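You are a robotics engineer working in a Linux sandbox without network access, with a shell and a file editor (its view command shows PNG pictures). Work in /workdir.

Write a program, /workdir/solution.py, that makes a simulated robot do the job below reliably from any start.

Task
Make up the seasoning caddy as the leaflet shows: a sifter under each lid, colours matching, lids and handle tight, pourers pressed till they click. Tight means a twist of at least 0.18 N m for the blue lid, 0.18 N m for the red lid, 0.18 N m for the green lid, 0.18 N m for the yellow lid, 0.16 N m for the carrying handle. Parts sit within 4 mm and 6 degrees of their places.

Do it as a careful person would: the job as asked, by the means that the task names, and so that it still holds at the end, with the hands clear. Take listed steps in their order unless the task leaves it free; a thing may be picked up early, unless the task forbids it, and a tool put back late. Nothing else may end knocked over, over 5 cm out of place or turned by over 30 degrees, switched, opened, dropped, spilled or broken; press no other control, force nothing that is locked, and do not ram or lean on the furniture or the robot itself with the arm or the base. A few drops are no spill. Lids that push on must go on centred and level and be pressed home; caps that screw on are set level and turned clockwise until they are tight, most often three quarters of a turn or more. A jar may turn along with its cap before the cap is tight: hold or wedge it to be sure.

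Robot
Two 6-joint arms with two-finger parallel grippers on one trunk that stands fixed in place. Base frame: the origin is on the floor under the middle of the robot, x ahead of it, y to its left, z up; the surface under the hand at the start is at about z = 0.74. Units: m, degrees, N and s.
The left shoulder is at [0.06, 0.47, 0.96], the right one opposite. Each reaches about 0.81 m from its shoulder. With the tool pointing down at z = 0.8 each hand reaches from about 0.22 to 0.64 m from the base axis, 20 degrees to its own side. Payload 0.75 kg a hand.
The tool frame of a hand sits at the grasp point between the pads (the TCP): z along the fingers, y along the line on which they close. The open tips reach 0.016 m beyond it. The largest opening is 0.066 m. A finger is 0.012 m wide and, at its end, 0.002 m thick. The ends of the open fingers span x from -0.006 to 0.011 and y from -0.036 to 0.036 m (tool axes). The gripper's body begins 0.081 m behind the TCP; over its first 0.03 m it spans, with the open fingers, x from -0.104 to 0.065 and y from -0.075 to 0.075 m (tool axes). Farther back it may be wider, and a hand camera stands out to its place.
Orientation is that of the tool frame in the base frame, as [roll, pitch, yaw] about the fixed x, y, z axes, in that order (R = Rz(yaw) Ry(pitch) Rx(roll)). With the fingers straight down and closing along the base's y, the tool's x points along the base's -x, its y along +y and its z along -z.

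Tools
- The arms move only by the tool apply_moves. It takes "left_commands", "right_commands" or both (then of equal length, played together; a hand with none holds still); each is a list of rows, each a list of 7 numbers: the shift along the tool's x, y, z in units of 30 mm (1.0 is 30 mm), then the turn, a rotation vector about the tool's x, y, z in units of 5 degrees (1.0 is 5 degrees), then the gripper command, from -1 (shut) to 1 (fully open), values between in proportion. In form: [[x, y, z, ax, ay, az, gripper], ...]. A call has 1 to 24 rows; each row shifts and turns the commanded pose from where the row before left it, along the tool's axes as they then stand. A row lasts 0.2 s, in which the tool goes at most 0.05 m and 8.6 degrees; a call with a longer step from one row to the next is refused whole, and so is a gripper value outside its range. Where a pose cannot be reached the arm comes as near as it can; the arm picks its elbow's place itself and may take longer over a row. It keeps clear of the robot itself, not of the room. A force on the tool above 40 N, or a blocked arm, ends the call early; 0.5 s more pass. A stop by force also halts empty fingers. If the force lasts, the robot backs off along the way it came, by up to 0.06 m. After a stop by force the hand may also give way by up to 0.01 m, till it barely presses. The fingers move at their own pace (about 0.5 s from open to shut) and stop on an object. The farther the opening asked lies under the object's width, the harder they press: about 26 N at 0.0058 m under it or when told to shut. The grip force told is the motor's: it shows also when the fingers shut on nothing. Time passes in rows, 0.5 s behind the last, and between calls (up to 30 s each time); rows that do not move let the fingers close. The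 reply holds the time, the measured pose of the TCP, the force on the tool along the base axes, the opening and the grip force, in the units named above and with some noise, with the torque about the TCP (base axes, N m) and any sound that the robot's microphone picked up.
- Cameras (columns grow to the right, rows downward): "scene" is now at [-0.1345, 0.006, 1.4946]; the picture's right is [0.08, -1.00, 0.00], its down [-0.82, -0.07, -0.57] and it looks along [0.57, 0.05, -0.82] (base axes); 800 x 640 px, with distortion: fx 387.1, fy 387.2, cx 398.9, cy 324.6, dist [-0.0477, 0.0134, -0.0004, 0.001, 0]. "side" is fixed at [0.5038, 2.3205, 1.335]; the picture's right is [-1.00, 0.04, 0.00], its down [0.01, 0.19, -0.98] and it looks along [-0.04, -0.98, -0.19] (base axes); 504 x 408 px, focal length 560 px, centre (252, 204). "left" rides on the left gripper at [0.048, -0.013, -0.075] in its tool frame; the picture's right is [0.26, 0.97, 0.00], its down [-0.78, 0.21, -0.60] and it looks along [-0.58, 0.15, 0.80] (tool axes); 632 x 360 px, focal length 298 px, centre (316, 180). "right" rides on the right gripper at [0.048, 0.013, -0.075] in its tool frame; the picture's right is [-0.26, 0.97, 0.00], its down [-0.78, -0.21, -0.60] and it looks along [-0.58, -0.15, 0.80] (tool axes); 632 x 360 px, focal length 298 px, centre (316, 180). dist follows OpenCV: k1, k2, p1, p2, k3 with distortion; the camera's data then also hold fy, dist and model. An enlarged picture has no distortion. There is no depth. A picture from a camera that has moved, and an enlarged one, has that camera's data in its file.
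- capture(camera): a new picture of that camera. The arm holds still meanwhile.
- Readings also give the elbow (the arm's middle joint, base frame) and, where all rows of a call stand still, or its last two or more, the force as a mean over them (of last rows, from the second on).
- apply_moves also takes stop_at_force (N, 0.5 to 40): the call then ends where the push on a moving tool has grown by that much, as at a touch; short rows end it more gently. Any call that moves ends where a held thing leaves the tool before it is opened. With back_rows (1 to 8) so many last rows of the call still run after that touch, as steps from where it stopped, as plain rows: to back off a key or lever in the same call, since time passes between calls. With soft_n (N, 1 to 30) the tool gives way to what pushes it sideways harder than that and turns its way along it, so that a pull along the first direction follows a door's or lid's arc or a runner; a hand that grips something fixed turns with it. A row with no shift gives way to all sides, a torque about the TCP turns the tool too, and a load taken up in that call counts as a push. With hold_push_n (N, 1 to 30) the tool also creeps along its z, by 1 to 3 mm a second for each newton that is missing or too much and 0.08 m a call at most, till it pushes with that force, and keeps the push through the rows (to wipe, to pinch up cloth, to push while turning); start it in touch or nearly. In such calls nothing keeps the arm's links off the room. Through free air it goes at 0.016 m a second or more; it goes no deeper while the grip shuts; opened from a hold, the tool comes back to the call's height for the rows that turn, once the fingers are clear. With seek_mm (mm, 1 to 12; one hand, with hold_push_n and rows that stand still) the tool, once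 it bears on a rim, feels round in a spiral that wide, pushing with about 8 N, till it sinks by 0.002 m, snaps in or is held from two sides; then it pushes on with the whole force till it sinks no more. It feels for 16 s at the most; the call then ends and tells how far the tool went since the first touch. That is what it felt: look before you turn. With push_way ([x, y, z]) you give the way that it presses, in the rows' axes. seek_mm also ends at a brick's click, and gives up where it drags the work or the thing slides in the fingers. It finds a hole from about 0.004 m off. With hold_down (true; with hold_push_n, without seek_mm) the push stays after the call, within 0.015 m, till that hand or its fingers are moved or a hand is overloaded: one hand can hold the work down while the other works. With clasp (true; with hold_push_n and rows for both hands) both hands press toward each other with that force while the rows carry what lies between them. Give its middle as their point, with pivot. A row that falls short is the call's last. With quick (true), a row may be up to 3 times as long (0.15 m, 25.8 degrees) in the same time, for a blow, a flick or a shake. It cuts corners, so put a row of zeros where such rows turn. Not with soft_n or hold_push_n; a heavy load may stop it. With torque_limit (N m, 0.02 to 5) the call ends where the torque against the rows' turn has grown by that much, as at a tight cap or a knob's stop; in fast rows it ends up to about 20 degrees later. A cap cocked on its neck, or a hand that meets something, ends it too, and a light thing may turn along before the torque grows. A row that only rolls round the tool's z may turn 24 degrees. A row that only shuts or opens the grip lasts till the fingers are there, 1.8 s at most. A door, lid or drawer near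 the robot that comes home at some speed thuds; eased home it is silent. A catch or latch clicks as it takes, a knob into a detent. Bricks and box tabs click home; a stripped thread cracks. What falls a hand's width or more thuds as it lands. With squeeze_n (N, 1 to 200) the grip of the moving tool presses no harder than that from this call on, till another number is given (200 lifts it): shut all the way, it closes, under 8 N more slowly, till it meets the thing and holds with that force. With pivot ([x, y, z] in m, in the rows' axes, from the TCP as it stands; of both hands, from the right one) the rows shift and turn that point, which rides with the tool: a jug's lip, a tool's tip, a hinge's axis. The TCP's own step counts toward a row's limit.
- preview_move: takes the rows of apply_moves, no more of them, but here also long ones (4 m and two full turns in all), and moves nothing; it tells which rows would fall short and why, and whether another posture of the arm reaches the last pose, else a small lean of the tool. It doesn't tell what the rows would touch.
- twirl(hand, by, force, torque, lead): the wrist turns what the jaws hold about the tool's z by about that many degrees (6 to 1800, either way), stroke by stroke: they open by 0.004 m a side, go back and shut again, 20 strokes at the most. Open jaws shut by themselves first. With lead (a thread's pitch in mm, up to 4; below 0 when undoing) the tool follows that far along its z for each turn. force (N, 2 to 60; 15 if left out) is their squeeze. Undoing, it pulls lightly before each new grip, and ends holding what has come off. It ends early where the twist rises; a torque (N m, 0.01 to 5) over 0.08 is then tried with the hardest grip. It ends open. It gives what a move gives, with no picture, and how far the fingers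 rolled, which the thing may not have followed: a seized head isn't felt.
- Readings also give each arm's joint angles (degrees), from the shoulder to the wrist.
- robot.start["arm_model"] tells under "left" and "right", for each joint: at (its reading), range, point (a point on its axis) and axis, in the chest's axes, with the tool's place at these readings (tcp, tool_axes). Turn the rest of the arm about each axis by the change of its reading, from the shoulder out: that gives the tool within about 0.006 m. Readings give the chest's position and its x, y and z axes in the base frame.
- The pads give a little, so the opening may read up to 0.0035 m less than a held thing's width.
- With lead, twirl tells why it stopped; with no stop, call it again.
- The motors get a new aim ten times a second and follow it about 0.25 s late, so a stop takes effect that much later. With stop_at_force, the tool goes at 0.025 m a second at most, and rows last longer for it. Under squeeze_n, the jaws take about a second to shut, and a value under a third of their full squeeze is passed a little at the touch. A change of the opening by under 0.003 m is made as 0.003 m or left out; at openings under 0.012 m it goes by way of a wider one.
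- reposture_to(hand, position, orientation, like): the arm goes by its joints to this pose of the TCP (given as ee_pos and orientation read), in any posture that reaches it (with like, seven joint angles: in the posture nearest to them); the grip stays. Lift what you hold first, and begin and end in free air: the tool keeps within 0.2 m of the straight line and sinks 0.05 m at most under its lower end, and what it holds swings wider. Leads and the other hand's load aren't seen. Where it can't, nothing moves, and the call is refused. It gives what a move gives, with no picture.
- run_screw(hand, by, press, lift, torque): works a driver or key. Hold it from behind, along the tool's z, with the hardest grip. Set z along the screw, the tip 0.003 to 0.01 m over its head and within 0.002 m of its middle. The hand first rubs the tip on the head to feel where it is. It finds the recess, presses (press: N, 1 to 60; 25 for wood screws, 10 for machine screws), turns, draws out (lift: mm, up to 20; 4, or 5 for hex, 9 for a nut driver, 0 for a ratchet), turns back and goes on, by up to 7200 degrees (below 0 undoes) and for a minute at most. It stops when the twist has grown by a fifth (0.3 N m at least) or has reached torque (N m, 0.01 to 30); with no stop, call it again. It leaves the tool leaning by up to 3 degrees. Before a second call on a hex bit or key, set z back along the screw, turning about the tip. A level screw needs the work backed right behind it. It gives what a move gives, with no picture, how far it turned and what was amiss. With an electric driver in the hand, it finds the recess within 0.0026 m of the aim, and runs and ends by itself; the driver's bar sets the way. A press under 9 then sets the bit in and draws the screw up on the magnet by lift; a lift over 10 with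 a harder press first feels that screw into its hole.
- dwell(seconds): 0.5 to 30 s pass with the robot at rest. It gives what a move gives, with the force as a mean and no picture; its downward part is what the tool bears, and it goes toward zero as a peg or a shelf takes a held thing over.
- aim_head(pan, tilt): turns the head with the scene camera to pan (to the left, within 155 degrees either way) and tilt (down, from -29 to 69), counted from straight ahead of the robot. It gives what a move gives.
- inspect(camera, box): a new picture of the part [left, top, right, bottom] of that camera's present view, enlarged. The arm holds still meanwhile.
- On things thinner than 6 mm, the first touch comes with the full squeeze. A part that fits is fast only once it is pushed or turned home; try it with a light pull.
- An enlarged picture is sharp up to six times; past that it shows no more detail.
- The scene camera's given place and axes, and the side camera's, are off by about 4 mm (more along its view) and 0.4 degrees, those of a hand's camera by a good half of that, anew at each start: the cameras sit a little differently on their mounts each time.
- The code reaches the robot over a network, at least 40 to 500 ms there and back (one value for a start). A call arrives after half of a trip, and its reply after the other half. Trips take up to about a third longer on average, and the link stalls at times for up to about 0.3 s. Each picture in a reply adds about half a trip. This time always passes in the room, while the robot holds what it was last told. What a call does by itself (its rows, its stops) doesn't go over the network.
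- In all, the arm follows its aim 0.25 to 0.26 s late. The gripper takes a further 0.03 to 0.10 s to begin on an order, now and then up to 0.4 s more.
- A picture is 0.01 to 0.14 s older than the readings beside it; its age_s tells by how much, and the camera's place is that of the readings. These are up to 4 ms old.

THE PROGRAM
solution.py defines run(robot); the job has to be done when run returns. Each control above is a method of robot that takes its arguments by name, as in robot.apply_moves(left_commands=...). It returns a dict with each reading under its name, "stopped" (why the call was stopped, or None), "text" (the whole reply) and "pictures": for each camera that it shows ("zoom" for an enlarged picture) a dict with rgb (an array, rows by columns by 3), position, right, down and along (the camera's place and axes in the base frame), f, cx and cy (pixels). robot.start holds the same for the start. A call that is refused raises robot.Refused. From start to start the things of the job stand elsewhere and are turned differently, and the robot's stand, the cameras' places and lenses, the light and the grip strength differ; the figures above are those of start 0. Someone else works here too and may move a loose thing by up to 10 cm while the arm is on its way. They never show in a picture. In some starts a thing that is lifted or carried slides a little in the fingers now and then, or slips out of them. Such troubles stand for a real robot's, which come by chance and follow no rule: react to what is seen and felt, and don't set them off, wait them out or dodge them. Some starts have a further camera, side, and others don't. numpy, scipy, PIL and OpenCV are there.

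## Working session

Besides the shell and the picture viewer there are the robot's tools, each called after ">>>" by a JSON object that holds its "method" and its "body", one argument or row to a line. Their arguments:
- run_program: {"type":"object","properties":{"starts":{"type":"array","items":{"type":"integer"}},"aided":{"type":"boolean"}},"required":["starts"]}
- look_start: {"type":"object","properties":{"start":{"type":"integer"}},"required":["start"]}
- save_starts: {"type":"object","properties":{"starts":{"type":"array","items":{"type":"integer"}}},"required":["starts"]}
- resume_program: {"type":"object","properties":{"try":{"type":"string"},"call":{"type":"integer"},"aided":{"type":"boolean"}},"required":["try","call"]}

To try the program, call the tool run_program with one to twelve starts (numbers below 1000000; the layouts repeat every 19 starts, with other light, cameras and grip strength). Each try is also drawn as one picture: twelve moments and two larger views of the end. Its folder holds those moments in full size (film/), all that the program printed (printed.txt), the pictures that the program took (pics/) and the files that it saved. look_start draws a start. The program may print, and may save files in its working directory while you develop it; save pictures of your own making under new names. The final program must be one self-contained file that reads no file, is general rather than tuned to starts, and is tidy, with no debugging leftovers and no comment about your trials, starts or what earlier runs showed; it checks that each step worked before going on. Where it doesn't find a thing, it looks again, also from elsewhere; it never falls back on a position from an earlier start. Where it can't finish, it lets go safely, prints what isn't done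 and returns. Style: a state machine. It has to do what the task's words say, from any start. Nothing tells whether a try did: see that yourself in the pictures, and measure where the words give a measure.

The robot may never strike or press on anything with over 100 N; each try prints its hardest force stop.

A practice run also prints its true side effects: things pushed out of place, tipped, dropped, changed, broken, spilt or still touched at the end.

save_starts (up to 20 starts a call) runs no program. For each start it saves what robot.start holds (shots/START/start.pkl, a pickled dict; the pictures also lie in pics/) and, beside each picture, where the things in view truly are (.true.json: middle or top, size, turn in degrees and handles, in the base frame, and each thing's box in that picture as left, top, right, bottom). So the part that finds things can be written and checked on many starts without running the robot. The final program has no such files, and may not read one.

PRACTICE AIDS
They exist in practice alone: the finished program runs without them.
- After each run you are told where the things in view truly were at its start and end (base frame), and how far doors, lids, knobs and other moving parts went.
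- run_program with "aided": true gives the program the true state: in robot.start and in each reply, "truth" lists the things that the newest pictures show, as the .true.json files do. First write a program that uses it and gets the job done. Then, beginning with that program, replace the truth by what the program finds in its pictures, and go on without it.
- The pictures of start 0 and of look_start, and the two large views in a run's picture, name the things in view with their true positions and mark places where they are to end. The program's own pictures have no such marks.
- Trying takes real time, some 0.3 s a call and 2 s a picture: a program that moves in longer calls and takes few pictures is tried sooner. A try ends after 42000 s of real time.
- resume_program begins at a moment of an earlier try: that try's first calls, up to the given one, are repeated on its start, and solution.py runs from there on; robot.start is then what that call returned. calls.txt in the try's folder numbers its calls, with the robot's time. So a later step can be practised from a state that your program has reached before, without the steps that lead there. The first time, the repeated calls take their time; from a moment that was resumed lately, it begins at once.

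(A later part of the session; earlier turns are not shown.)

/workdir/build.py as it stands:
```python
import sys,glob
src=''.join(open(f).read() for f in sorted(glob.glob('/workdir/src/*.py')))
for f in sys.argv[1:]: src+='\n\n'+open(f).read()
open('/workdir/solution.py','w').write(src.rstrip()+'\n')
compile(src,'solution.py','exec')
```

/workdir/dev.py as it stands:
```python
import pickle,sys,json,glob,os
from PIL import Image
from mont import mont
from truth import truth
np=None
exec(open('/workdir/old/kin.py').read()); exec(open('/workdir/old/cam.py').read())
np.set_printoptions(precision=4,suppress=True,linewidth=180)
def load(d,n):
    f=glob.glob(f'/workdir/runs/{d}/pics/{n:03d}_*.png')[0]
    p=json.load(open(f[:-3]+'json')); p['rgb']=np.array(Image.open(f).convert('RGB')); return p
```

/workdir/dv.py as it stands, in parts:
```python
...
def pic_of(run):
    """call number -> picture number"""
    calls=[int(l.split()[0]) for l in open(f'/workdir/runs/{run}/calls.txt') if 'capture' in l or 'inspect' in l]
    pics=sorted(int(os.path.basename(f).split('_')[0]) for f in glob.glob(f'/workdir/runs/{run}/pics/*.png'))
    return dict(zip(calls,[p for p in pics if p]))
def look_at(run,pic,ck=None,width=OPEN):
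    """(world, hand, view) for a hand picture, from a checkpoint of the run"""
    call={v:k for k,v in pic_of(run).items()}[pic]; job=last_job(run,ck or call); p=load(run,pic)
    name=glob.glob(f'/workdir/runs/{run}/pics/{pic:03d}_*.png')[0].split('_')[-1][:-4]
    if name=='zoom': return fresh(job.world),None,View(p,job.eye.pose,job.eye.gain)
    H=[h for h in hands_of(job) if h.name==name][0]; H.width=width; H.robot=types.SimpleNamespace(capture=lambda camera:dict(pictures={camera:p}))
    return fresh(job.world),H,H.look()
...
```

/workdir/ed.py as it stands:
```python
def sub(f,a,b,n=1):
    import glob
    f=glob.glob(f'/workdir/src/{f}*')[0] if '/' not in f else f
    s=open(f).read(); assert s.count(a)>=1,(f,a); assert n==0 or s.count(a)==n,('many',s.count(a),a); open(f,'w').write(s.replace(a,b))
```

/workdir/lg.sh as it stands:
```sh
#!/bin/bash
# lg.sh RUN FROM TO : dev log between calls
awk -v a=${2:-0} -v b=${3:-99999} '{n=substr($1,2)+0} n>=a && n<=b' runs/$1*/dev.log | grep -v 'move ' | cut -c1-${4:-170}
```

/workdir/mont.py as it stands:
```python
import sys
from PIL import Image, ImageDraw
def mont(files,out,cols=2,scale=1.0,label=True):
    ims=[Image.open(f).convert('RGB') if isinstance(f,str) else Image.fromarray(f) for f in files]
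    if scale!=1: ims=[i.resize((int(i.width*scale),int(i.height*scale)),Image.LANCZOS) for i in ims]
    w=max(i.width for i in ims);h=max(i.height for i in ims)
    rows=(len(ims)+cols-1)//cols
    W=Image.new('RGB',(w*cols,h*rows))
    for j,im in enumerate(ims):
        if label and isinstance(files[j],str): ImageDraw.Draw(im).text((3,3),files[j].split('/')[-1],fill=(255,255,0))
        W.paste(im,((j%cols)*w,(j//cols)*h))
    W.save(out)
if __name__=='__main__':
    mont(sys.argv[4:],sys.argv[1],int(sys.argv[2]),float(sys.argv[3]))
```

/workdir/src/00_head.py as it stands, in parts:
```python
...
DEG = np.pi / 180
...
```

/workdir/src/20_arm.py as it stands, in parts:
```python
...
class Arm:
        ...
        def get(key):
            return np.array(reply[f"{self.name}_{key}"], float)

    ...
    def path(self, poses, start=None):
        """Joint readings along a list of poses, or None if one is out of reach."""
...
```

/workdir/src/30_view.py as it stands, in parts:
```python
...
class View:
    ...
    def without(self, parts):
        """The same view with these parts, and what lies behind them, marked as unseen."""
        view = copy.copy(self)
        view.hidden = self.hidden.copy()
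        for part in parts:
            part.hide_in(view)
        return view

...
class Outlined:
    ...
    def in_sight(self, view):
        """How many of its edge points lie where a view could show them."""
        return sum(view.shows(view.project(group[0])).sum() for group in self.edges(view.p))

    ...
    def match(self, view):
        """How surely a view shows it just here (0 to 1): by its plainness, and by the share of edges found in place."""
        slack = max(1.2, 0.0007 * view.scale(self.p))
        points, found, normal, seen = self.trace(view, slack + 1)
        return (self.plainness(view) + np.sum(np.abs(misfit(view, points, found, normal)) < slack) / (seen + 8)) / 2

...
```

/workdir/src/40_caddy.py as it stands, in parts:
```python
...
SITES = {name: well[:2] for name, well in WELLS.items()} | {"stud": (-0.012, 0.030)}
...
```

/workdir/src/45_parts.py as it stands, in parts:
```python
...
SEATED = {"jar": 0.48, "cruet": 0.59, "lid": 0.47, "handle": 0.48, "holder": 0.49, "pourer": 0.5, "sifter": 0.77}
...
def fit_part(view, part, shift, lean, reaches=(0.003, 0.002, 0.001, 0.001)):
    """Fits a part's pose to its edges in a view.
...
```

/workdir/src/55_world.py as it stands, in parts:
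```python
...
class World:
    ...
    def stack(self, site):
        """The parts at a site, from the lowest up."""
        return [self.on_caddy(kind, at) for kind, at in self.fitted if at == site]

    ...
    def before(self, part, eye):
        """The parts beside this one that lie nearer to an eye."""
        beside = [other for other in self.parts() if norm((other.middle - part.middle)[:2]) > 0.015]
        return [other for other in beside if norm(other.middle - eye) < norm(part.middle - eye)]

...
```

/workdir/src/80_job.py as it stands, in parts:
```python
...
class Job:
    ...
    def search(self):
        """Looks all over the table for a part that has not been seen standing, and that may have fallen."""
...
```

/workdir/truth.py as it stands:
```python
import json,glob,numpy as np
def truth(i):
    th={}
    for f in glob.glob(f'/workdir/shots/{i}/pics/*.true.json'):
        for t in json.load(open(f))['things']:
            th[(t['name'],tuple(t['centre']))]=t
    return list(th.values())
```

```bash
cd /workdir && cat t121.py; cat dv.py | head -80; sed -n 170,297p src/45_parts.py
```

```text
from dv import *
import re
src=open('src/70_eye.py').read(); a=src.index('def find_leaning'); b=src.index('def refind')
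exec(src[a:b].replace('    if top.shows_in','    G.append((upright,top,view))\n    if top.shows_in')); G=[]; ims=[]; S={}
for f in sorted(glob.glob('runs/%s/dev.log'%sys.argv[1])):
    run=f.split('/')[1]
    for l in open(f):
        if 'checkpoint fetch' not in l: continue
        n=int(l[1:].split()[0]); pic=pic_of(run).get(n)
        if not pic or not os.path.exists(f'runs/{run}/pics/{pic:03d}_zoom.png'): continue
        w,_,v=look_at(run,pic)
        for site in WELLS:
            if w.stack(site):
                r=find_leaning(w,v,site); u,t,view=G.pop(); S.setdefault(u.kind,[]).append((u.match(view),t.match(view),t.evidence(view)-max(u.evidence(view),0),u.in_sight(view)))
                if r: print(run,n,site,u,np.array(S[u.kind][-1])); ims+=[overlay(shade(view),u),overlay(shade(view),t)]
for k,v in S.items():
    v=np.array(v); print(k,len(v),'upright',np.percentile(v[:,0],[0,2,50]),'lean',np.percentile(v[:,1],[50,98,100]),'ev',np.percentile(v[:,2],[50,98,100]),'sight',np.percentile(v[:,3],[0,50]))
if ims: sheet(ims[:12],cols=4)
import pickle,sys,json,glob,os,time
from PIL import Image
from mont import mont
from truth import truth
for _f in sorted(glob.glob('/workdir/src/*.py')): exec(compile(open(_f).read(),_f,'exec'))
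np.set_printoptions(precision=4,suppress=True,linewidth=180)
def load(d,n):
    f=glob.glob(f'/workdir/runs/{d}/pics/{n:03d}_*.png')[0]
    p=json.load(open(f[:-3]+'json')); p['rgb']=np.array(Image.open(f).convert('RGB')); return p
class Fake:
    def __init__(s,start): s.start=start
def start(i): return pickle.load(open(f'/workdir/shots/{i}/start.pkl','rb'))
def dots(im,px,col=(255,0,255),r=0):
    for u in np.asarray(px).reshape(-1,2):
        if np.all(np.abs(u)<5000): cv2.circle(im,(int(round(u[0])),int(round(u[1]))),r,col,-1)
    return im

import types
def unpickle(path):
    m=types.ModuleType('<run_path>'); g=dict(globals())
    for f in ('exp/dev.py',): exec(open('/workdir/'+f).read(),g)
    m.__dict__.update(g); sys.modules['<run_path>']=m
    return pickle.load(open(glob.glob('/workdir/runs/'+path)[0],'rb'))
def sheet(ims,out='tmp/a.png',cols=3):
    h=max(i.shape[0] for i in ims); w=max(i.shape[1] for i in ims)
    ims=[np.pad(np.clip(i,0,255).astype(np.uint8),((0,h-i.shape[0]),(0,w-i.shape[1]),(0,0))) for i in ims]
    ims=ims+[ims[0]*0]*(-len(ims)%cols)
    Image.fromarray(np.vstack([np.hstack(ims[k:k+cols]) for k in range(0,len(ims),cols)])).save(out)
def img(v,k=1): return np.ascontiguousarray(np.clip(v.rgb*k,0,255).astype(np.uint8))
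def plane(v,o,u,w,ur,wr,mm=4,k=1,grid=10):
    """resample view on the plane o+a*u+b*w (mm ranges), with a grid"""
    a=np.arange(ur[0],ur[1],1/mm); b=np.arange(wr[1],wr[0],-1/mm)
    P=o+(a[None,:,None]*u+b[:,None,None]*w)*1e-3
    im=np.ascontiguousarray(np.clip(sample(v.rgb,v.project(P))*k,0,255).astype(np.uint8))
    for x in range(-300,300,grid):
        for y in range(-300,300,grid):
            c=(int(round((x-ur[0])*mm)),int(round((wr[1]-y)*mm))); cv2.circle(im,c,2 if x==0 or y==0 else 1,(255,0,255) if (x%50 and y%50) else (0,255,255),-1)
    return im
def overlay(v,part,half=None,size=360,reach=3):
    c=v.project(part.at(part.height/2)); half=half or int(v.scale(part.p)*max(.045,part.height*.62)); k=size/(2*half)
    M=np.array([[k,0,size/2-k*c[0]],[0,k,size/2-k*c[1]]]); im=cv2.warpAffine(img(v),M,(size,size),flags=cv2.INTER_CUBIC)
    T=lambda px: px*k+M[:,2]
    for g in part.edges(v.p): dots(im,T(v.project(g[0])),(0,255,255),1)
    dots(im,T(part.trace(v,reach)[1]),(255,0,255),1)
    return im
def survey(i): return pickle.load(open(glob.glob(f'/workdir/runs/02[67]_start{19+i}/log.pkl')[0],'rb'))
def views_of(i,true=False):
    """survey views of layout i, corrected on the caddy"""
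    L=survey(i); pic=L['scene']
    v=View(pic,gain=ROOM_GREY/np.median(pic['rgb'].reshape(-1,3),0))
    cad=search_caddy(v,np.array([.47,.07]),0.25,np.arange(0,360,3)*DEG); gain=BAMBOO/cad.colour(v)
    z=View(L['middle'],gain=gain); cad,sh=fit_board(z,cad,(0.008,0.006,0.004,0.002))
    if true:
        t=[t for t in L['truth'] if 'caddy' in t['name']][0]; z0=z; c2=Caddy(*t['centre'][:2],cad.yaw)
        z2,e,sh2=register(z.moved(np.r_[0,0,0,c2.p-cad.p],cad.p),c2); cad=c2
    else: z2,e,sh2=register(z,cad)
    out={}
    for k in ('scene','left','middle','right'):
        out[k]=w=View(L[k],gain=gain); w.p=z2.p; w.R=z2.R
    return out,cad,L['truth'],sh2
def world_of(i):
    d=pickle.load(open('/workdir/tmp/worlds.pkl','rb'))[i]
    w=World(Caddy(*d['caddy'])); w.trays={k:Tray(*s) for k,s in d['trays'].items()}; w.leaflet=Leaflet(*d['leaflet']); w.edge=TableEdge(*d['edge'])
    w.loose=[Part(*p) for p in d['loose']]
    return w,[Hand(Fake(start(i)),n) for n in ('left','right')]
def plot(w,path=(),size=1.6):
    r=Relief(w); im=np.uint8(np.clip((r.grown[0]-.735)*2500,0,255))[:420,150:750][::-1,::-1]
    im=np.ascontiguousarray(cv2.cvtColor(im,cv2.COLOR_GRAY2RGB))
    T=lambda p: np.int32(np.stack([599-((p[...,1]+.9)/.002-150),419-p[...,0]/.002],-1))
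    cv2.polylines(im,[T(np.array([w.edge.at(0,-.6),w.edge.at(0,.6)]))],False,(0,0,255),1)
    for k,c in enumerate(path):
        if k%4==0 or k==len(path)-1: cv2.polylines(im,[T(np.array([c.at(x,y) for x,y in((.15,.075),(-.15,.075),(-.15,-.075),(.15,-.075))]))],True,(255,0,0) if k==len(path)-1 else (0,160,0),1)
    if path: dots(im,T(np.array([path[-1].site(n,0) for n in SPICES])),(255,255,0),3)
    return im[:340]
def follows(run):
    f=open(glob.glob(f'/workdir/runs/{run}*/follow.pkl')[0],'rb'); L=[]
    while True:
        try: L.append(pickle.load(f))
        except EOFError: return L
def hand_view(run,ck,hand,png):
            if self.kind in LYING or self.fallen and len(r) > 5:
                to_eye = unit(eye - points)
                outward = unit(np.cross(to_eye, along))
                outward *= -np.sign(np.sum(outward * inward, 1))[:, None]
                run = np.arange(-0.04, 0.04, 0.001)
                rays = (points + 0.0008 * outward)[:, None] + to_eye[:, None] * run[:, None]
                whole = BULK[self.kind] if self.kind in LYING else shape
                shown = ~np.any(self.holds(rays, shape) | self.holds(rays, whole) & (run > 0), 1)
            if shown.any():
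                groups.append((points[shown], inward[shown], along[shown], colour or self.colour))
        return groups


class Fallen(Part):
    """A part that has been dropped or knocked over."""
    fallen = tumbled = True

    def oddness(self):
        if self.kind == "sifter":
            return norm(self.axis[:2])
        return max(-self.axis[2], 0.0) if self.height > 2 * self.radius else 0.0

    def shows_in(self, view):
        return super().shows_in(view) and self.evidence(view) > AMPLE


class Laid(Part):
    """A fallen part of which it is known how it was lying, and that most likely still lies so."""
    fallen = True

    def oddness(self):
        return -1.5


def width_at(part, height):
    return 2 * np.interp(height, *BULK[part.kind][::-1])


def fit_part(view, part, shift, lean, reaches=(0.003, 0.002, 0.001, 0.001)):
    """Fits a part's pose to its edges in a view.

    The columns of shift and lean span how far its middle is expected to be off and turned.
    """
    first, x = part, np.zeros(6)

    def moved(x):
        return first.posed(first.middle + shift @ x[:3], rot(lean @ x[3:]) @ first.axis, first.height / 2)

    for reach in reaches:
        pixels = max(2.0, reach * view.scale(first.middle))
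        points, found, normal, _ = part.trace(view, pixels)

        def residual(x):
            now = moved(x)
            turn = between(part.axis, now.axis)
            return misfit(view, now.p + (points - part.p) @ turn.T, found, normal) * min(1.0, 3 / pixels), x
        x = gauss_newton(residual, x, 2, 0.6)
        part = moved(x)
    return part


def resting_poses(part, point, yaws):
    """Ways in which a part may rest with its thickest place over a point of the floor."""
    if part.fallen:
        tilts = np.array([0, 22, 45, 68, 112, 135, 158, 180]) * DEG
        tilted = [np.cos(tilt) * UP + np.sin(tilt) * heading(yaw) for tilt in tilts
                  for yaw in np.linspace(0, 2 * np.pi, 1 + int(16 * np.sin(tilt)), endpoint=False)]
        return [part.laid(point, axis) for axis in [*heading(yaws), *tilted]]
    if part.kind == "pourer":
        return [part.posed(point + part.radius * UP, heading(yaw), 0.015) for yaw in yaws] + [part.posed(point)]
    if part.kind == "handle":
        return [part.posed(point + part.radius * UP, heading(yaw) + 0.04 * UP, 0.133) for yaw in yaws]
    return [part.posed(point)]


def fit_resting(view, part):
    """Fits the pose of a part that is known to rest on a floor."""
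    if part.tumbled:
        return fit_part(view, part, 0.005 * np.eye(3), 8 * DEG * np.eye(3), (0.004, 0.003, 0.002, 0.001, 0.001))
    if not part.upright:
        lean = np.stack([5 * DEG * UP, 3 * DEG * np.cross(part.axis, UP), 0 * UP], 1)
        return fit_part(view, part, np.diag([0.004, 0.004, 0.001]), lean)
    return fit_part(view, part, np.diag([0.004, 0.004, 0.0003]), np.zeros((3, 3)))


def refine_resting(view, part, reach, turns):
    """A resting part fitted to a view, within reach of this pose and, if it lies, turned by one of these angles."""
    starts, fits = [part], []
    if part.kind == "pourer" and not part.upright:
        # A pourer may rest tipped onto its spout or its plug, or be propped up by a tray's rim.
        starts = [part.posed(part.at(0.015), heading(bearing(part.axis)) + np.tan(tip * DEG) * UP, 0.015)
                  for tip in (0, -13, 13, -28, 31)]
    for start in starts:
        poses = [start] if start.upright else [start.turned(rot_z(turn), norm(start.mark - start.p)) for turn in turns]
        fits.append(fit_resting(view, search(view, poses, reach, 0.0015)))
    if part.tumbled:
        fits.append(fit_resting(view, fits[0].pointing(-fits[0].axis)))
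    return likeliest(view, fits)


def likeliest(view, poses):
    """Of some resting poses of a part, the one for which a view bears out most edges; an odd one needs more."""
    return max(filter(None, poses), key=lambda pose: pose.evidence(view) - 15 * pose.oddness(), default=None)


def find_resting(view, part, floor):
    """The pose that a view bears out best for a part that rests on one of these floor points; or None."""
    centre = floor.mean(0)
    shifts = floor - centre
    yaws = np.arange(0, 360, 6 if part.kind == "handle" else 20) * DEG
    poses = resting_poses(part, centre, yaws)
    scores = np.zeros((len(poses), len(shifts)))
    colour = blur(likeness(view.rgb, part.colour) * (1 - view.hidden), 0.002 * view.scale(centre))
    for k, pose in enumerate(poses):
        groups = pose.edges(view.p)
        for points, inward, *_ in groups[:1]:
            likely = sample(colour, view.project((points + 0.003 * inward)[::6] + shifts[:, None])).mean(1) > 0.2
            scores[k, likely] = pose.contrast(view, shifts[likely], 0.0025, 3)
        if part.fallen:
            # A pose that shows few edges matches more easily by chance.
            scores[k] = (scores[k] - UNSEEN) * np.sqrt(sum(len(group[0]) for group in groups))
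    fits, (count, least) = [], (20, 0) if part.fallen else (8, 0.6 * scores.max())
    while len(fits) < count and scores.max() > least:
        k, j = np.unravel_index(scores.argmax(), scores.shape)
        fits.append(refine_resting(view, poses[k].shifted(shifts[j]), 0.003, yaws[1] * np.array([-0.5, 0, 0.5])))
        similar = [pose.axis @ poses[k].axis > np.cos(25 * DEG) for pose in poses]
        scores[np.ix_(similar, norm(shifts - shifts[j]) < 0.008)] = 0
    return likeliest(view, fits)
```

```bash
cd /workdir && ./lg.sh 076_start103 95 150 | cut -c1-200; ./lg.sh 076_start104 805 880 | cut -c1-200
```

```text
[96 194s]   caddy scene True [-0.05  0.04  0.03] [389.13  47.47 352.51]
[96 194s] checkpoint fetch red jar 217MB
[99 208s]   refind red jar [ 0.26  0.39 -0.07] turn 0 plain 0.78 TRUE-est [-0.9 -4.5  0.1] tilt 0/0
[107 218s] TEXT ['stopped in row 2 (left hand): the held thing left the tool; the commanded pose is now the measured one']
[107 218s] TROUBLE fetch red jar the left hand was stopped: stopped in row 2 (left hand): the held thing left the tool; the commanded pose is now the measured one
[107 218s] checkpoint recover red jar 217MB
[108 219s]     ease Fz -0.3 twists []
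[118 231s]   caddy scene True [ 0. -0.  0.] [389.13  47.47 352.52]
[118 231s] checkpoint fetch red jar 217MB
[121 247s]   refind red jar [ 0.18  0.32 -0.08] turn 0 plain 0.78 TRUE-est [-1.4 -4.6  0.1] tilt 0/0
[126 256s] checkpoint place red jar 217MB
[128 261s]   load red jar shift [0.17 0.42 1.02] axis [-0.17 -0.34  0.06] clar 0.73 w 44.7 ang 20 TRUE-est [-0.2 -3.4  0.2] tilt 0/0 True
[128 261s]        REL jar l -0.8 -1.2
[130 262s]   load red jar shift [0.02 0.07 0.18] axis [-0.07  0.    0.02] clar 0.74 w 44.7 ang 20 TRUE-est [ 0.1 -3.4  0.5] tilt 1/1 True
[130 262s]        REL jar l -0.5 -0.9
[132 265s]     ease Fz 5.2 twists []
[134 266s]   load red jar shift [-0.05 -0.01 -0.21] axis [ 0.13 -0.05 -0.05] clar 0.70 w 44.7 ang 20 TRUE-est [-0.2 -3.5  1.1] tilt 0/0 True
[138 270s]   seated red jar l20 [-1.08  0.5  -0.31] [-0.01  0.22] plain 0.75 TRUE-est [-0.6 -4.   0.3] tilt 0/0
[143 280s]   caddy scene True [-0.22  0.1   0.04] [389.13  47.45 352.52]
[143 280s] checkpoint fetch green jar 217MB
[145 291s]   refind green jar [-0.2   0.08 -0.09] turn 0 plain 0.82 TRUE-est [-0.7 -4.4  0.1] tilt 0/0
[809 1474s]   seated yellow lid r64 [ 1.13  0.84 -6.28] [-0.09  0.06] plain 0.64 TRUE-est [-7.1 -0.5  1. ] tilt 0/0
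[814 1484s]   caddy scene True [-0.23  0.18 -0.02] [434.17  65.27  -3.99]
[814 1484s] checkpoint fetch black cruet 223MB
[817 1498s]   refind black cruet [ 1.02  0.03 -0.03] turn 0 plain 0.80 TRUE-est [-7.3 -1.2  0.1] tilt 0/0
[823 1506s] checkpoint place black cruet 223MB
[824 1508s] TEXT ['stopped in row 6 (left hand): the held thing left the tool; the commanded pose is now the measured one']
[824 1508s] TROUBLE place black cruet the left hand was stopped: stopped in row 6 (left hand): the held thing left the tool; the commanded pose is now the measured one
[824 1508s] checkpoint recover black cruet 223MB
[825 1509s]     ease Fz -0.1 twists []
[835 1520s]   caddy scene True [ 0.01 -0.    0.  ] [434.18  65.26  -3.99]
[835 1520s] checkpoint fetch black cruet 223MB
[837 1534s]   refind black cruet [ 1.01 -0.08 -0.02] turn 0 plain 0.88 TRUE-est [-7.7 -0.5  0. ] tilt 0/0
[842 1544s] checkpoint place black cruet 223MB
[844 1548s]   load black cruet shift [ 1.56 -0.   -0.93] axis [-1.58 -0.12  0.61] clar 0.65 w 42.2 ang 20 TRUE-est [-7.2 -0.5 -0.3] tilt 0/2 True
[844 1548s]        REL cruet l -0.9 -0.3
[846 1549s]   load black cruet shift [-0.8   0.17  0.99] axis [ 1.3  -0.22 -0.5 ] clar 0.71 w 42.2 ang 20 TRUE-est [-7.  -0.1  0.9] tilt 1/1 True
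[846 1549s]        REL cruet l -1.2 -0.2
[848 1552s]     ease Fz 6.2 twists []
[850 1553s]   load black cruet shift [-0.03 -0.02 -0.18] axis [ 0.1  -0.   -0.04] clar 0.76 w 42.2 ang 20 TRUE-est [-6.6 -0.7  0.5] tilt 0/0 True
[854 1557s]   seated black cruet l20 [-1.17 -0.76  1.54] [-0.36  0.53] plain 0.85 TRUE-est [-5.8 -1.2 -1.5] tilt 0/1
[859 1564s]   caddy scene True [-0.24  0.19  0.  ] [434.16  65.25  -3.98]
[859 1564s] checkpoint fetch orange cruet 223MB
[861 1577s]   refind orange cruet [ 1.23  0.01 -0.04] turn 0 plain 0.84 TRUE-est [-7.5 -1.3  0.1] tilt 0/0
[866 1586s] checkpoint place orange cruet 223MB
[868 1590s]   load orange cruet shift [0.25 0.82 0.63] axis [-0.25 -0.47  0.09] clar 0.79 w 42.6 ang 20 TRUE-est [-7.7 -0.6  1.4] tilt 1/1 True
[868 1590s]        REL cruet l -1.6 -0.5
[870 1591s]   load orange cruet shift [ 0.01  0.11 -0.27] axis [ 0.05 -0.19 -0.02] clar 0.79 w 42.6 ang 20 TRUE-est [-7.5 -0.3  1.3] tilt 0/0 True
[870 1591s]        REL cruet l -1.7 -0.1
[875 1596s]     ease Fz 3.4 twists []
[877 1597s]   load orange cruet shift [ 0.02 -0.02  0.61] axis [-0.16  0.1   0.06] clar 0.79 w 42.6 ang 20 TRUE-est [-7.4 -0.3  1.6] tilt 0/0 True
```

```bash
cd /workdir && cat > t122.py <<'E'
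from dv import *
S={}
for f in sorted(glob.glob('runs/076_*/dev.log')):
    run=f.split('/')[1]
    for l in open(f):
        if 'checkpoint fetch' not in l and 'checkpoint finish' not in l: continue
        n=int(l[1:].split()[0]); pic=pic_of(run).get(n)
        if not pic or not os.path.exists(f'runs/{run}/pics/{pic:03d}_zoom.png'): continue
        w,_,v=look_at(run,pic)
        for site in SITES:
            if w.stack(site):
                top=w.stack(site)[-1]; view=v.without(w.before(top,v.p))
                u=fit_part(view, search(view, [top], 0.003, 0.0015), 0.001 * np.eye(3), DEG * np.eye(3))
                S.setdefault(u.kind,[]).append((u.match(view),u.in_sight(view)/top.in_sight(v),u.in_sight(view)))
                if u.kind=='holder': print(run,n,S[u.kind][-1])
for k,v in S.items():
    v=np.array(v); print(k,len(v),'match',np.percentile(v[:,0],[0,2,50]),'share',np.percentile(v[:,1],[0,10,50]),'n',np.percentile(v[:,2],[0,50]),SEATED[k])
E
time python3 t122.py
```

```text
076_start101 979 (np.float64(0.6648490157637466), np.float64(1.0), np.int64(111))
076_start101 1140 (np.float64(0.42140998418559605), np.float64(0.3783783783783784), np.int64(42))
076_start102 969 (np.float64(0.6835554340098879), np.float64(1.0), np.int64(111))
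076_start102 1136 (np.float64(0.4256746561319621), np.float64(0.21621621621621623), np.int64(24))
076_start103 937 (np.float64(0.6502916361410123), np.float64(1.0), np.int64(109))
076_start103 1083 (np.float64(0.3977890189634551), np.float64(0.22018348623853212), np.int64(24))
076_start104 993 (np.float64(0.6752826830883951), np.float64(1.0), np.int64(111))
076_start104 1141 (np.float64(0.43895518741092165), np.float64(0.21621621621621623), np.int64(24))
076_start105 954 (np.float64(0.6465978345749079), np.float64(1.0), np.int64(109))
076_start105 972 (np.float64(0.6419476201971176), np.float64(1.0), np.int64(109))
076_start105 1119 (np.float64(0.4194912310876656), np.float64(0.28440366972477066), np.int64(31))
076_start128 938 (np.float64(0.6662239970622286), np.float64(1.0), np.int64(111))
076_start128 1090 (np.float64(0.4659488634837412), np.float64(0.36036036036036034), np.int64(40))
jar 99 match [0.57 0.58 0.67] share [0.61 0.73 0.8 ] n [34. 44.] 0.48
sifter 96 match [0.9  0.9  0.95] share [1. 1. 1.] n [90. 92.] 0.77
lid 212 match [0.82 0.83 0.85] share [0.96 1.   1.  ] n [108. 113.] 0.47
cruet 24 match [0.67 0.68 0.76] share [1. 1. 1.] n [48. 53.] 0.59
pourer 44 match [0.81 0.81 0.84] share [1. 1. 1.] n [71. 81.] 0.5
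holder 13 match [0.4  0.4  0.64] share [0.22 0.22 1.  ] n [ 24. 109.] 0.49
handle 6 match [0.69 0.69 0.75] share [0.99 0.99 1.  ] n [143. 146.] 0.48
real	0m18.652s
user	0m18.587s
sys	0m0.144s
```

```bash
cd /workdir && PYTHONPATH=. python3 - <<'E'
from ed import sub
sub('70','''    stack = world.stack(site)
    view, heights = view.without(world.before(stack[-1], view.p)), [part.p[2] - stack[0].p[2] for part in stack]
''','''    stack = world.stack(site)
    whole, heights = stack[-1].in_sight(view), [part.p[2] - stack[0].p[2] for part in stack]
    view = view.without(world.before(stack[-1], view.p))
''')
sub('70','upright.in_sight(view) < 30 or','upright.in_sight(view) < 0.5 * whole or')
E
python3 build.py && python3 lint.py; wc -l solution.py; cat src/00_head.py src/20_arm.py
```

```text
unused arg edges eye 639
default never used send openings
2657 solution.py
"""Makes up the seasoning caddy in the order of its leaflet.

Lengths are in metres and angles in radians unless a name says otherwise.
"""
import contextlib
import copy
import functools
import itertools
from collections import Counter, namedtuple

import cv2
import numpy as np
from scipy.sparse import csgraph, csr_matrix
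from scipy.spatial import cKDTree
from scipy.spatial.transform import Rotation

DEG = np.pi / 180
UP = np.array([0.0, 0.0, 1.0])
TABLE = 0.74


class Trouble(Exception):
    """A step did not work out; the message says what was seen or felt."""


# ---------------------------------------------------------------- arms

UPPER_ARM = np.array([0.05955, 0.0, 0.3])
FOREARM = 0.3
TOOL = 0.1996
OPEN = 0.066
# The readings hold only while the elbow stays well bent.
JOINT_LOW = np.array([-170, -100, 35, -150, -100, -171]) * DEG
JOINT_HIGH = np.array([170, 69, 165, 150, 121, 171]) * DEG
LEAST_BEND = 10 * DEG
WRIST_DOWN = np.array([0, 0, 0, 0, 1.0, 0])
STIFFNESS = np.array([70.0, 146.0, 140.0, 25.0, 35.0, 18.0])
FRICTION_PLAY = np.array([0.22, 0.70, 0.42, 0.12, 0.18, 0.35]) * DEG
STILL = np.array([0.04, 0.05, 0.08, 0.1, 0.1, 0.2]) * DEG
# Calibration: five joint offsets, shift and turn of the base, shift and turn of the camera.
CALIBRATION_SPREAD = np.concatenate([np.array([1, 1, 5, 4, 4]) * DEG, [0.01] * 3, np.array([0.5, 0.5, 2]) * DEG,
                                     [0.003] * 3, [0.3 * DEG] * 3])


def chain(q):
    """TCP, tool axes, joint points and joint axes, from the shoulder, for the joint angles q."""
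    waist = rot_z(q[0])
    upper = waist @ rot_y(q[1])
    fore = upper @ rot_y(q[2])
    elbow = upper @ UPPER_ARM
    wrist = elbow + FOREARM * fore[:, 2]
    rolled = fore @ rot_z(q[3])
    R = rolled @ rot_y(q[4]) @ rot_z(q[5])
    points = np.array([0 * elbow, 0 * elbow, elbow, wrist, wrist, wrist])
    axes = np.array([UP, waist[:, 1], waist[:, 1], fore[:, 2], rolled[:, 1], R[:, 2]])
    return wrist + TOOL * R[:, 2], R, points, axes


def inverse(p, R, near):
    """Joint angles for a pose from the shoulder, with the wrist bent and rolled as in near; None if out of reach."""
    wrist = p - TOOL * R[:, 2]
    upper, bend = norm(UPPER_ARM), np.arctan2(UPPER_ARM[0], UPPER_ARM[2])
    c = (wrist @ wrist - upper ** 2 - FOREARM ** 2) / (2 * upper * FOREARM)
    if abs(c) > 1:
        return None
    e = np.arccos(c)
    waist = bearing(wrist)
    shoulder = (np.arctan2(norm(wrist[:2]), wrist[2]) - bend
                - np.arctan2(FOREARM * np.sin(e), upper + FOREARM * np.cos(e)))
    M = (rot_z(waist) @ rot_y(shoulder + e + bend)).T @ R
    way = 1.0 if near[4] > 0 else -1.0
    return np.array([waist, shoulder, e + bend, np.arctan2(way * M[1, 2], way * M[0, 2]),
                     way * np.arccos(np.clip(M[2, 2], -1, 1)),
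                     near[5] + wrap(np.arctan2(way * M[2, 1], -way * M[2, 0]) - near[5])])


def wrench_torques(q, force, torque):
    """The joint torques with which the tool exerts this force and torque at the TCP."""
    p, _, points, axes = chain(q)
    return np.cross(axes, p - points) @ np.asarray(force, float) + axes @ np.asarray(torque, float)


def sag(q):
    """How far each motor's aim must lead its joint to bear the arm's weight."""
    _, R, points, axes = chain(q)
    upper, fore, tool = (axes @ np.cross(v, 9.81 * UP) for v in (points[2], points[3] - points[2], R[:, 2]))
    shoulder = 0.2 * upper[1] + 0.225 * fore[1] - 0.2
    return np.array([0, shoulder, 0.2 * fore[2], 0.07 * tool[3], 0.025 * tool[4], 0]) * DEG


class Arm:
    """One arm: its calibrated kinematics, and moves that make up for its soft, rubbing joints."""

    def __init__(self, robot, name):
        self.robot, self.name = robot, name
        self.side = 1.0 if name == "right" else -1.0
        model = robot.start["arm_model"][name]
        self.shoulder = np.array(robot.start["chest position"]) + model["point"][1]
        self.calibration = np.zeros(len(CALIBRATION_SPREAD))
        self.lens = np.array([0.0477, 0.0126 * self.side, -0.0752])
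        along = unit([-0.5769, -0.1528 * self.side, 0.8024])
        right = unit(np.cross(along, -UP))
        self.lens_axes = np.stack([right, np.cross(along, right), along], 1) * [-1, -1, 1]
        self.opening = OPEN
        self.heard_click = False
        self.play = np.stack([0 * FRICTION_PLAY, FRICTION_PLAY], 1)
        self.play_spread = np.tile(np.eye(2) * (0.12 * DEG) ** 2, (6, 1, 1))
        self.read(robot.start)
        self.aim = self.q + sag(self.q)

    # -- kinematics

    def read(self, reply):
        def get(key):
            return np.array(reply[f"{self.name}_{key}"], float)

        angles = get("joint angles")[[0, 1, 3, 4, 5, 6]] * DEG * [self.side, 1, 1, self.side, 1, self.side]
        # The TCP's reading is finer than the rounded joint readings, so it sharpens them.
        p, _, points, axes = chain(angles)
        J = np.cross(axes, p - points).T
        self.q = angles + J.T @ np.linalg.solve(J @ J.T + 0.01 * np.eye(3), get("ee_pos") - self.shoulder - p)
        self.width, self.force, self.torque = float(get("grip_width")), get("force"), get("ft_torque")
        self.heard_click |= "snap" in reply["text"]

    def pose(self, q=None, calibration=None):
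        """Where the TCP truly is at the joint readings q, and its axes."""
        c = self.calibration if calibration is None else calibration
        p, R = chain((self.q if q is None else q) + np.r_[0, c[:5]])[:2]
        base = rot(c[8:11])
        return self.shoulder + c[5:8] + base @ p, base @ R

    def mount(self, calibration=None):
        """The camera's place and axes in the tool frame."""
        c = self.calibration if calibration is None else calibration
        return self.lens + c[11:14], self.lens_axes @ rot(c[14:17])

    def camera(self, q=None, calibration=None):
        p, R = self.pose(q, calibration)
        lens, axes = self.mount(calibration)
        return p + R @ lens, R @ axes

    def solve(self, p, R, near=WRIST_DOWN, margin=0.0):
        """The joint readings that put the TCP truly at this pose, the wrist as in near; or None."""
        c = self.calibration
        base = rot(c[8:11])
        q = inverse(base.T @ (p - self.shoulder - c[5:8]), base.T @ R, near + np.r_[0, c[:5]])
        if q is None:
            return None
        q -= np.r_[0, c[:5]]
        within = np.all(q > JOINT_LOW + margin) and np.all(q < JOINT_HIGH - margin)
        return q if within and abs(q[4]) > LEAST_BEND + margin else None

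    def path(self, poses, start=None):
        """Joint readings along a list of poses, or None if one is out of reach."""
        qs = [self.q if start is None else start]
        for p, R in poses:
            qs.append(self.solve(p, R, qs[-1]))
            if qs[-1] is None:
                return None
        return qs[1:]

    # -- moves

    def lead(self, q, force=(0, 0, 0), torque=(0, 0, 0)):
        """How far the aims lead the joints, friction apart, when the tool exerts this force and torque."""
        return sag(q) + wrench_torques(q, force, torque) / STIFFNESS

    def send(self, aims, openings=None, **options):
        """Runs the motors' aims through these joint angles, a row each."""
        rows, ends = [], []
        last = self.aim
        for k, aim in enumerate(aims):
            (p0, R0), (p1, R1) = chain(last)[:2], chain(aim)[:2]
            turn = max(norm(rot_vector(R0.T @ R1)), np.abs(aim - last).max() / 2)
            parts = int(max(1, np.ceil(norm(p1 - p0) / 0.045), np.ceil(turn / (8 * DEG))))
            if openings is not None:
                self.opening = openings[k]
            for q in np.linspace(last, aim, parts + 1)[1:]:
                p1, R1 = chain(q)[:2]
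                rows.append([*(R0.T @ (p1 - p0) / 0.03), *(rot_vector(R0.T @ R1) / (5 * DEG)),
                             np.clip(2 * self.opening / OPEN - 1, -1, 1)])
                ends.append(q)
                p0, R0 = p1, R1
            last = aim
        for k in range(0, len(rows), 24):
            commands = {f"{self.name}_commands": np.array(rows[k:k + 24]).tolist()}
            reply = self.robot.apply_moves(**commands, **options)
            self.read(reply)
            self.aim = ends[k:k + 24][-1]
            if reply["stopped"]:
                self.find_aim()
                return reply["stopped"]
            if "leant on" in reply["text"]:
                return "it leant on something"
        return None

    def find_aim(self):
        """Works out the motors' aims from the force reading, after a call was cut short."""
        _, _, points, axes = chain(self.q)
        torques = np.r_[np.cross(axes[:3], points[3] - points[:3]) @ self.force, axes[3:] @ self.torque]
        self.aim = self.q + sag(self.q) - torques / STIFFNESS

    def follow(self, qs, force=(0, 0, 0), torque=(0, 0, 0), free=True, **options):
        """Moves through the joint readings qs, a row each. Returns why it was stopped, or None."""
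        aims, first, last = [], self.q, self.q
            ahead = qs[min(k + 1, len(qs) - 1)] - last
            moving = np.abs(ahead) > STILL
            way = np.sign(ahead) * moving if k == 0 else np.where(moving, np.sign(ahead), way)
            aims.append(q + self.lead(q, force, torque) + self.play[:, 0] + way * self.play[:, 1])
            last = np.where(moving, q, last)
        stopped = self.send(aims, **options)
        if free and not stopped:
            self.learn_play(way * (way * (self.q - first) > 0.12 * DEG))
        return stopped

    def learn_play(self, way):
        """Learns from the joints that have just slid how far their aims must lead: a bias, and friction."""
        self.play_spread[:, 0, 0] += (0.05 * DEG) ** 2
        for j in np.nonzero(way)[0]:
            h, spread = np.array([1.0, way[j]]), self.play_spread[j]
            surprise = (self.aim - self.q - self.lead(self.q))[j] - h @ self.play[j]
            gain = spread @ h / (h @ spread @ h + (0.15 * DEG) ** 2)
            self.play[j] += gain * np.clip(surprise, -0.5 * DEG, 0.5 * DEG)
            self.play_spread[j] = spread - np.outer(gain, h @ spread)

    def line(self, p, R=None, step=0.03):
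        """Joint readings along a straight, eased move to this pose, or None."""
        p0, R0 = self.pose()
        vector = np.zeros(3) if R is None else rot_vector(R @ R0.T)
        count = int(max(1, np.ceil(1.3 * norm(p - p0) / step), np.ceil(1.3 * norm(vector) / (6 * DEG))))
        return self.path([(p0 + s * (p - p0), rot(s * vector) @ R0) for s in eased(count)])

    def sparing_waist(self, q, point):
        """Joint readings that put a point of the tool where q does, but spare the waist a step too fine for it."""
        step = q[0] - self.q[0]
        if abs(step) > 0.4 * DEG:
            return q
        _, _, points, axes = chain(q)
        J = np.vstack([np.cross(axes, point - self.shoulder - points).T, 0.05 * axes.T])
        return q + step * np.r_[-1, np.linalg.lstsq(J[:, 1:], J[:, 0], rcond=None)[0]]

    def swing(self, q):
        """Goes to the joint readings q by the joints, through free air."""
        return self.follow(joint_steps(self.q, q))

    def restart(self, q):
        """Goes to q by an absolute order, after which the motors' aims are known exactly."""
        aim = q + self.lead(q)
        p, R = chain(aim)[:2]
        like = np.insert(aim * [self.side, 1, 1, self.side, 1, self.side], 2, 0) / DEG
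        self.read(self.robot.reposture_to(
            hand=self.name, position=(p + self.shoulder).tolist(), like=like.tolist(),
            orientation=Rotation.from_matrix(R).as_euler("xyz", degrees=True).tolist()))
        self.aim = aim

    def grip(self, opening, **options):
        return self.send([self.aim], [opening], **options)


def eased(count):
    """Shares of a move after each of its rows, slower at both ends."""
    s = np.linspace(0, 1, count + 1)[1:]
    return s - 0.6 * np.sin(2 * np.pi * s) / (2 * np.pi) if count > 2 else s


def joint_steps(a, b):
    """Joint readings along an eased move from a to b, a row each."""
    rows = max(norm(chain(b)[0] - chain(a)[0]) / 0.027, np.abs(b - a).max() / (5 * DEG))
    return [a + s * (b - a) for s in eased(int(np.ceil(rows)))]
```

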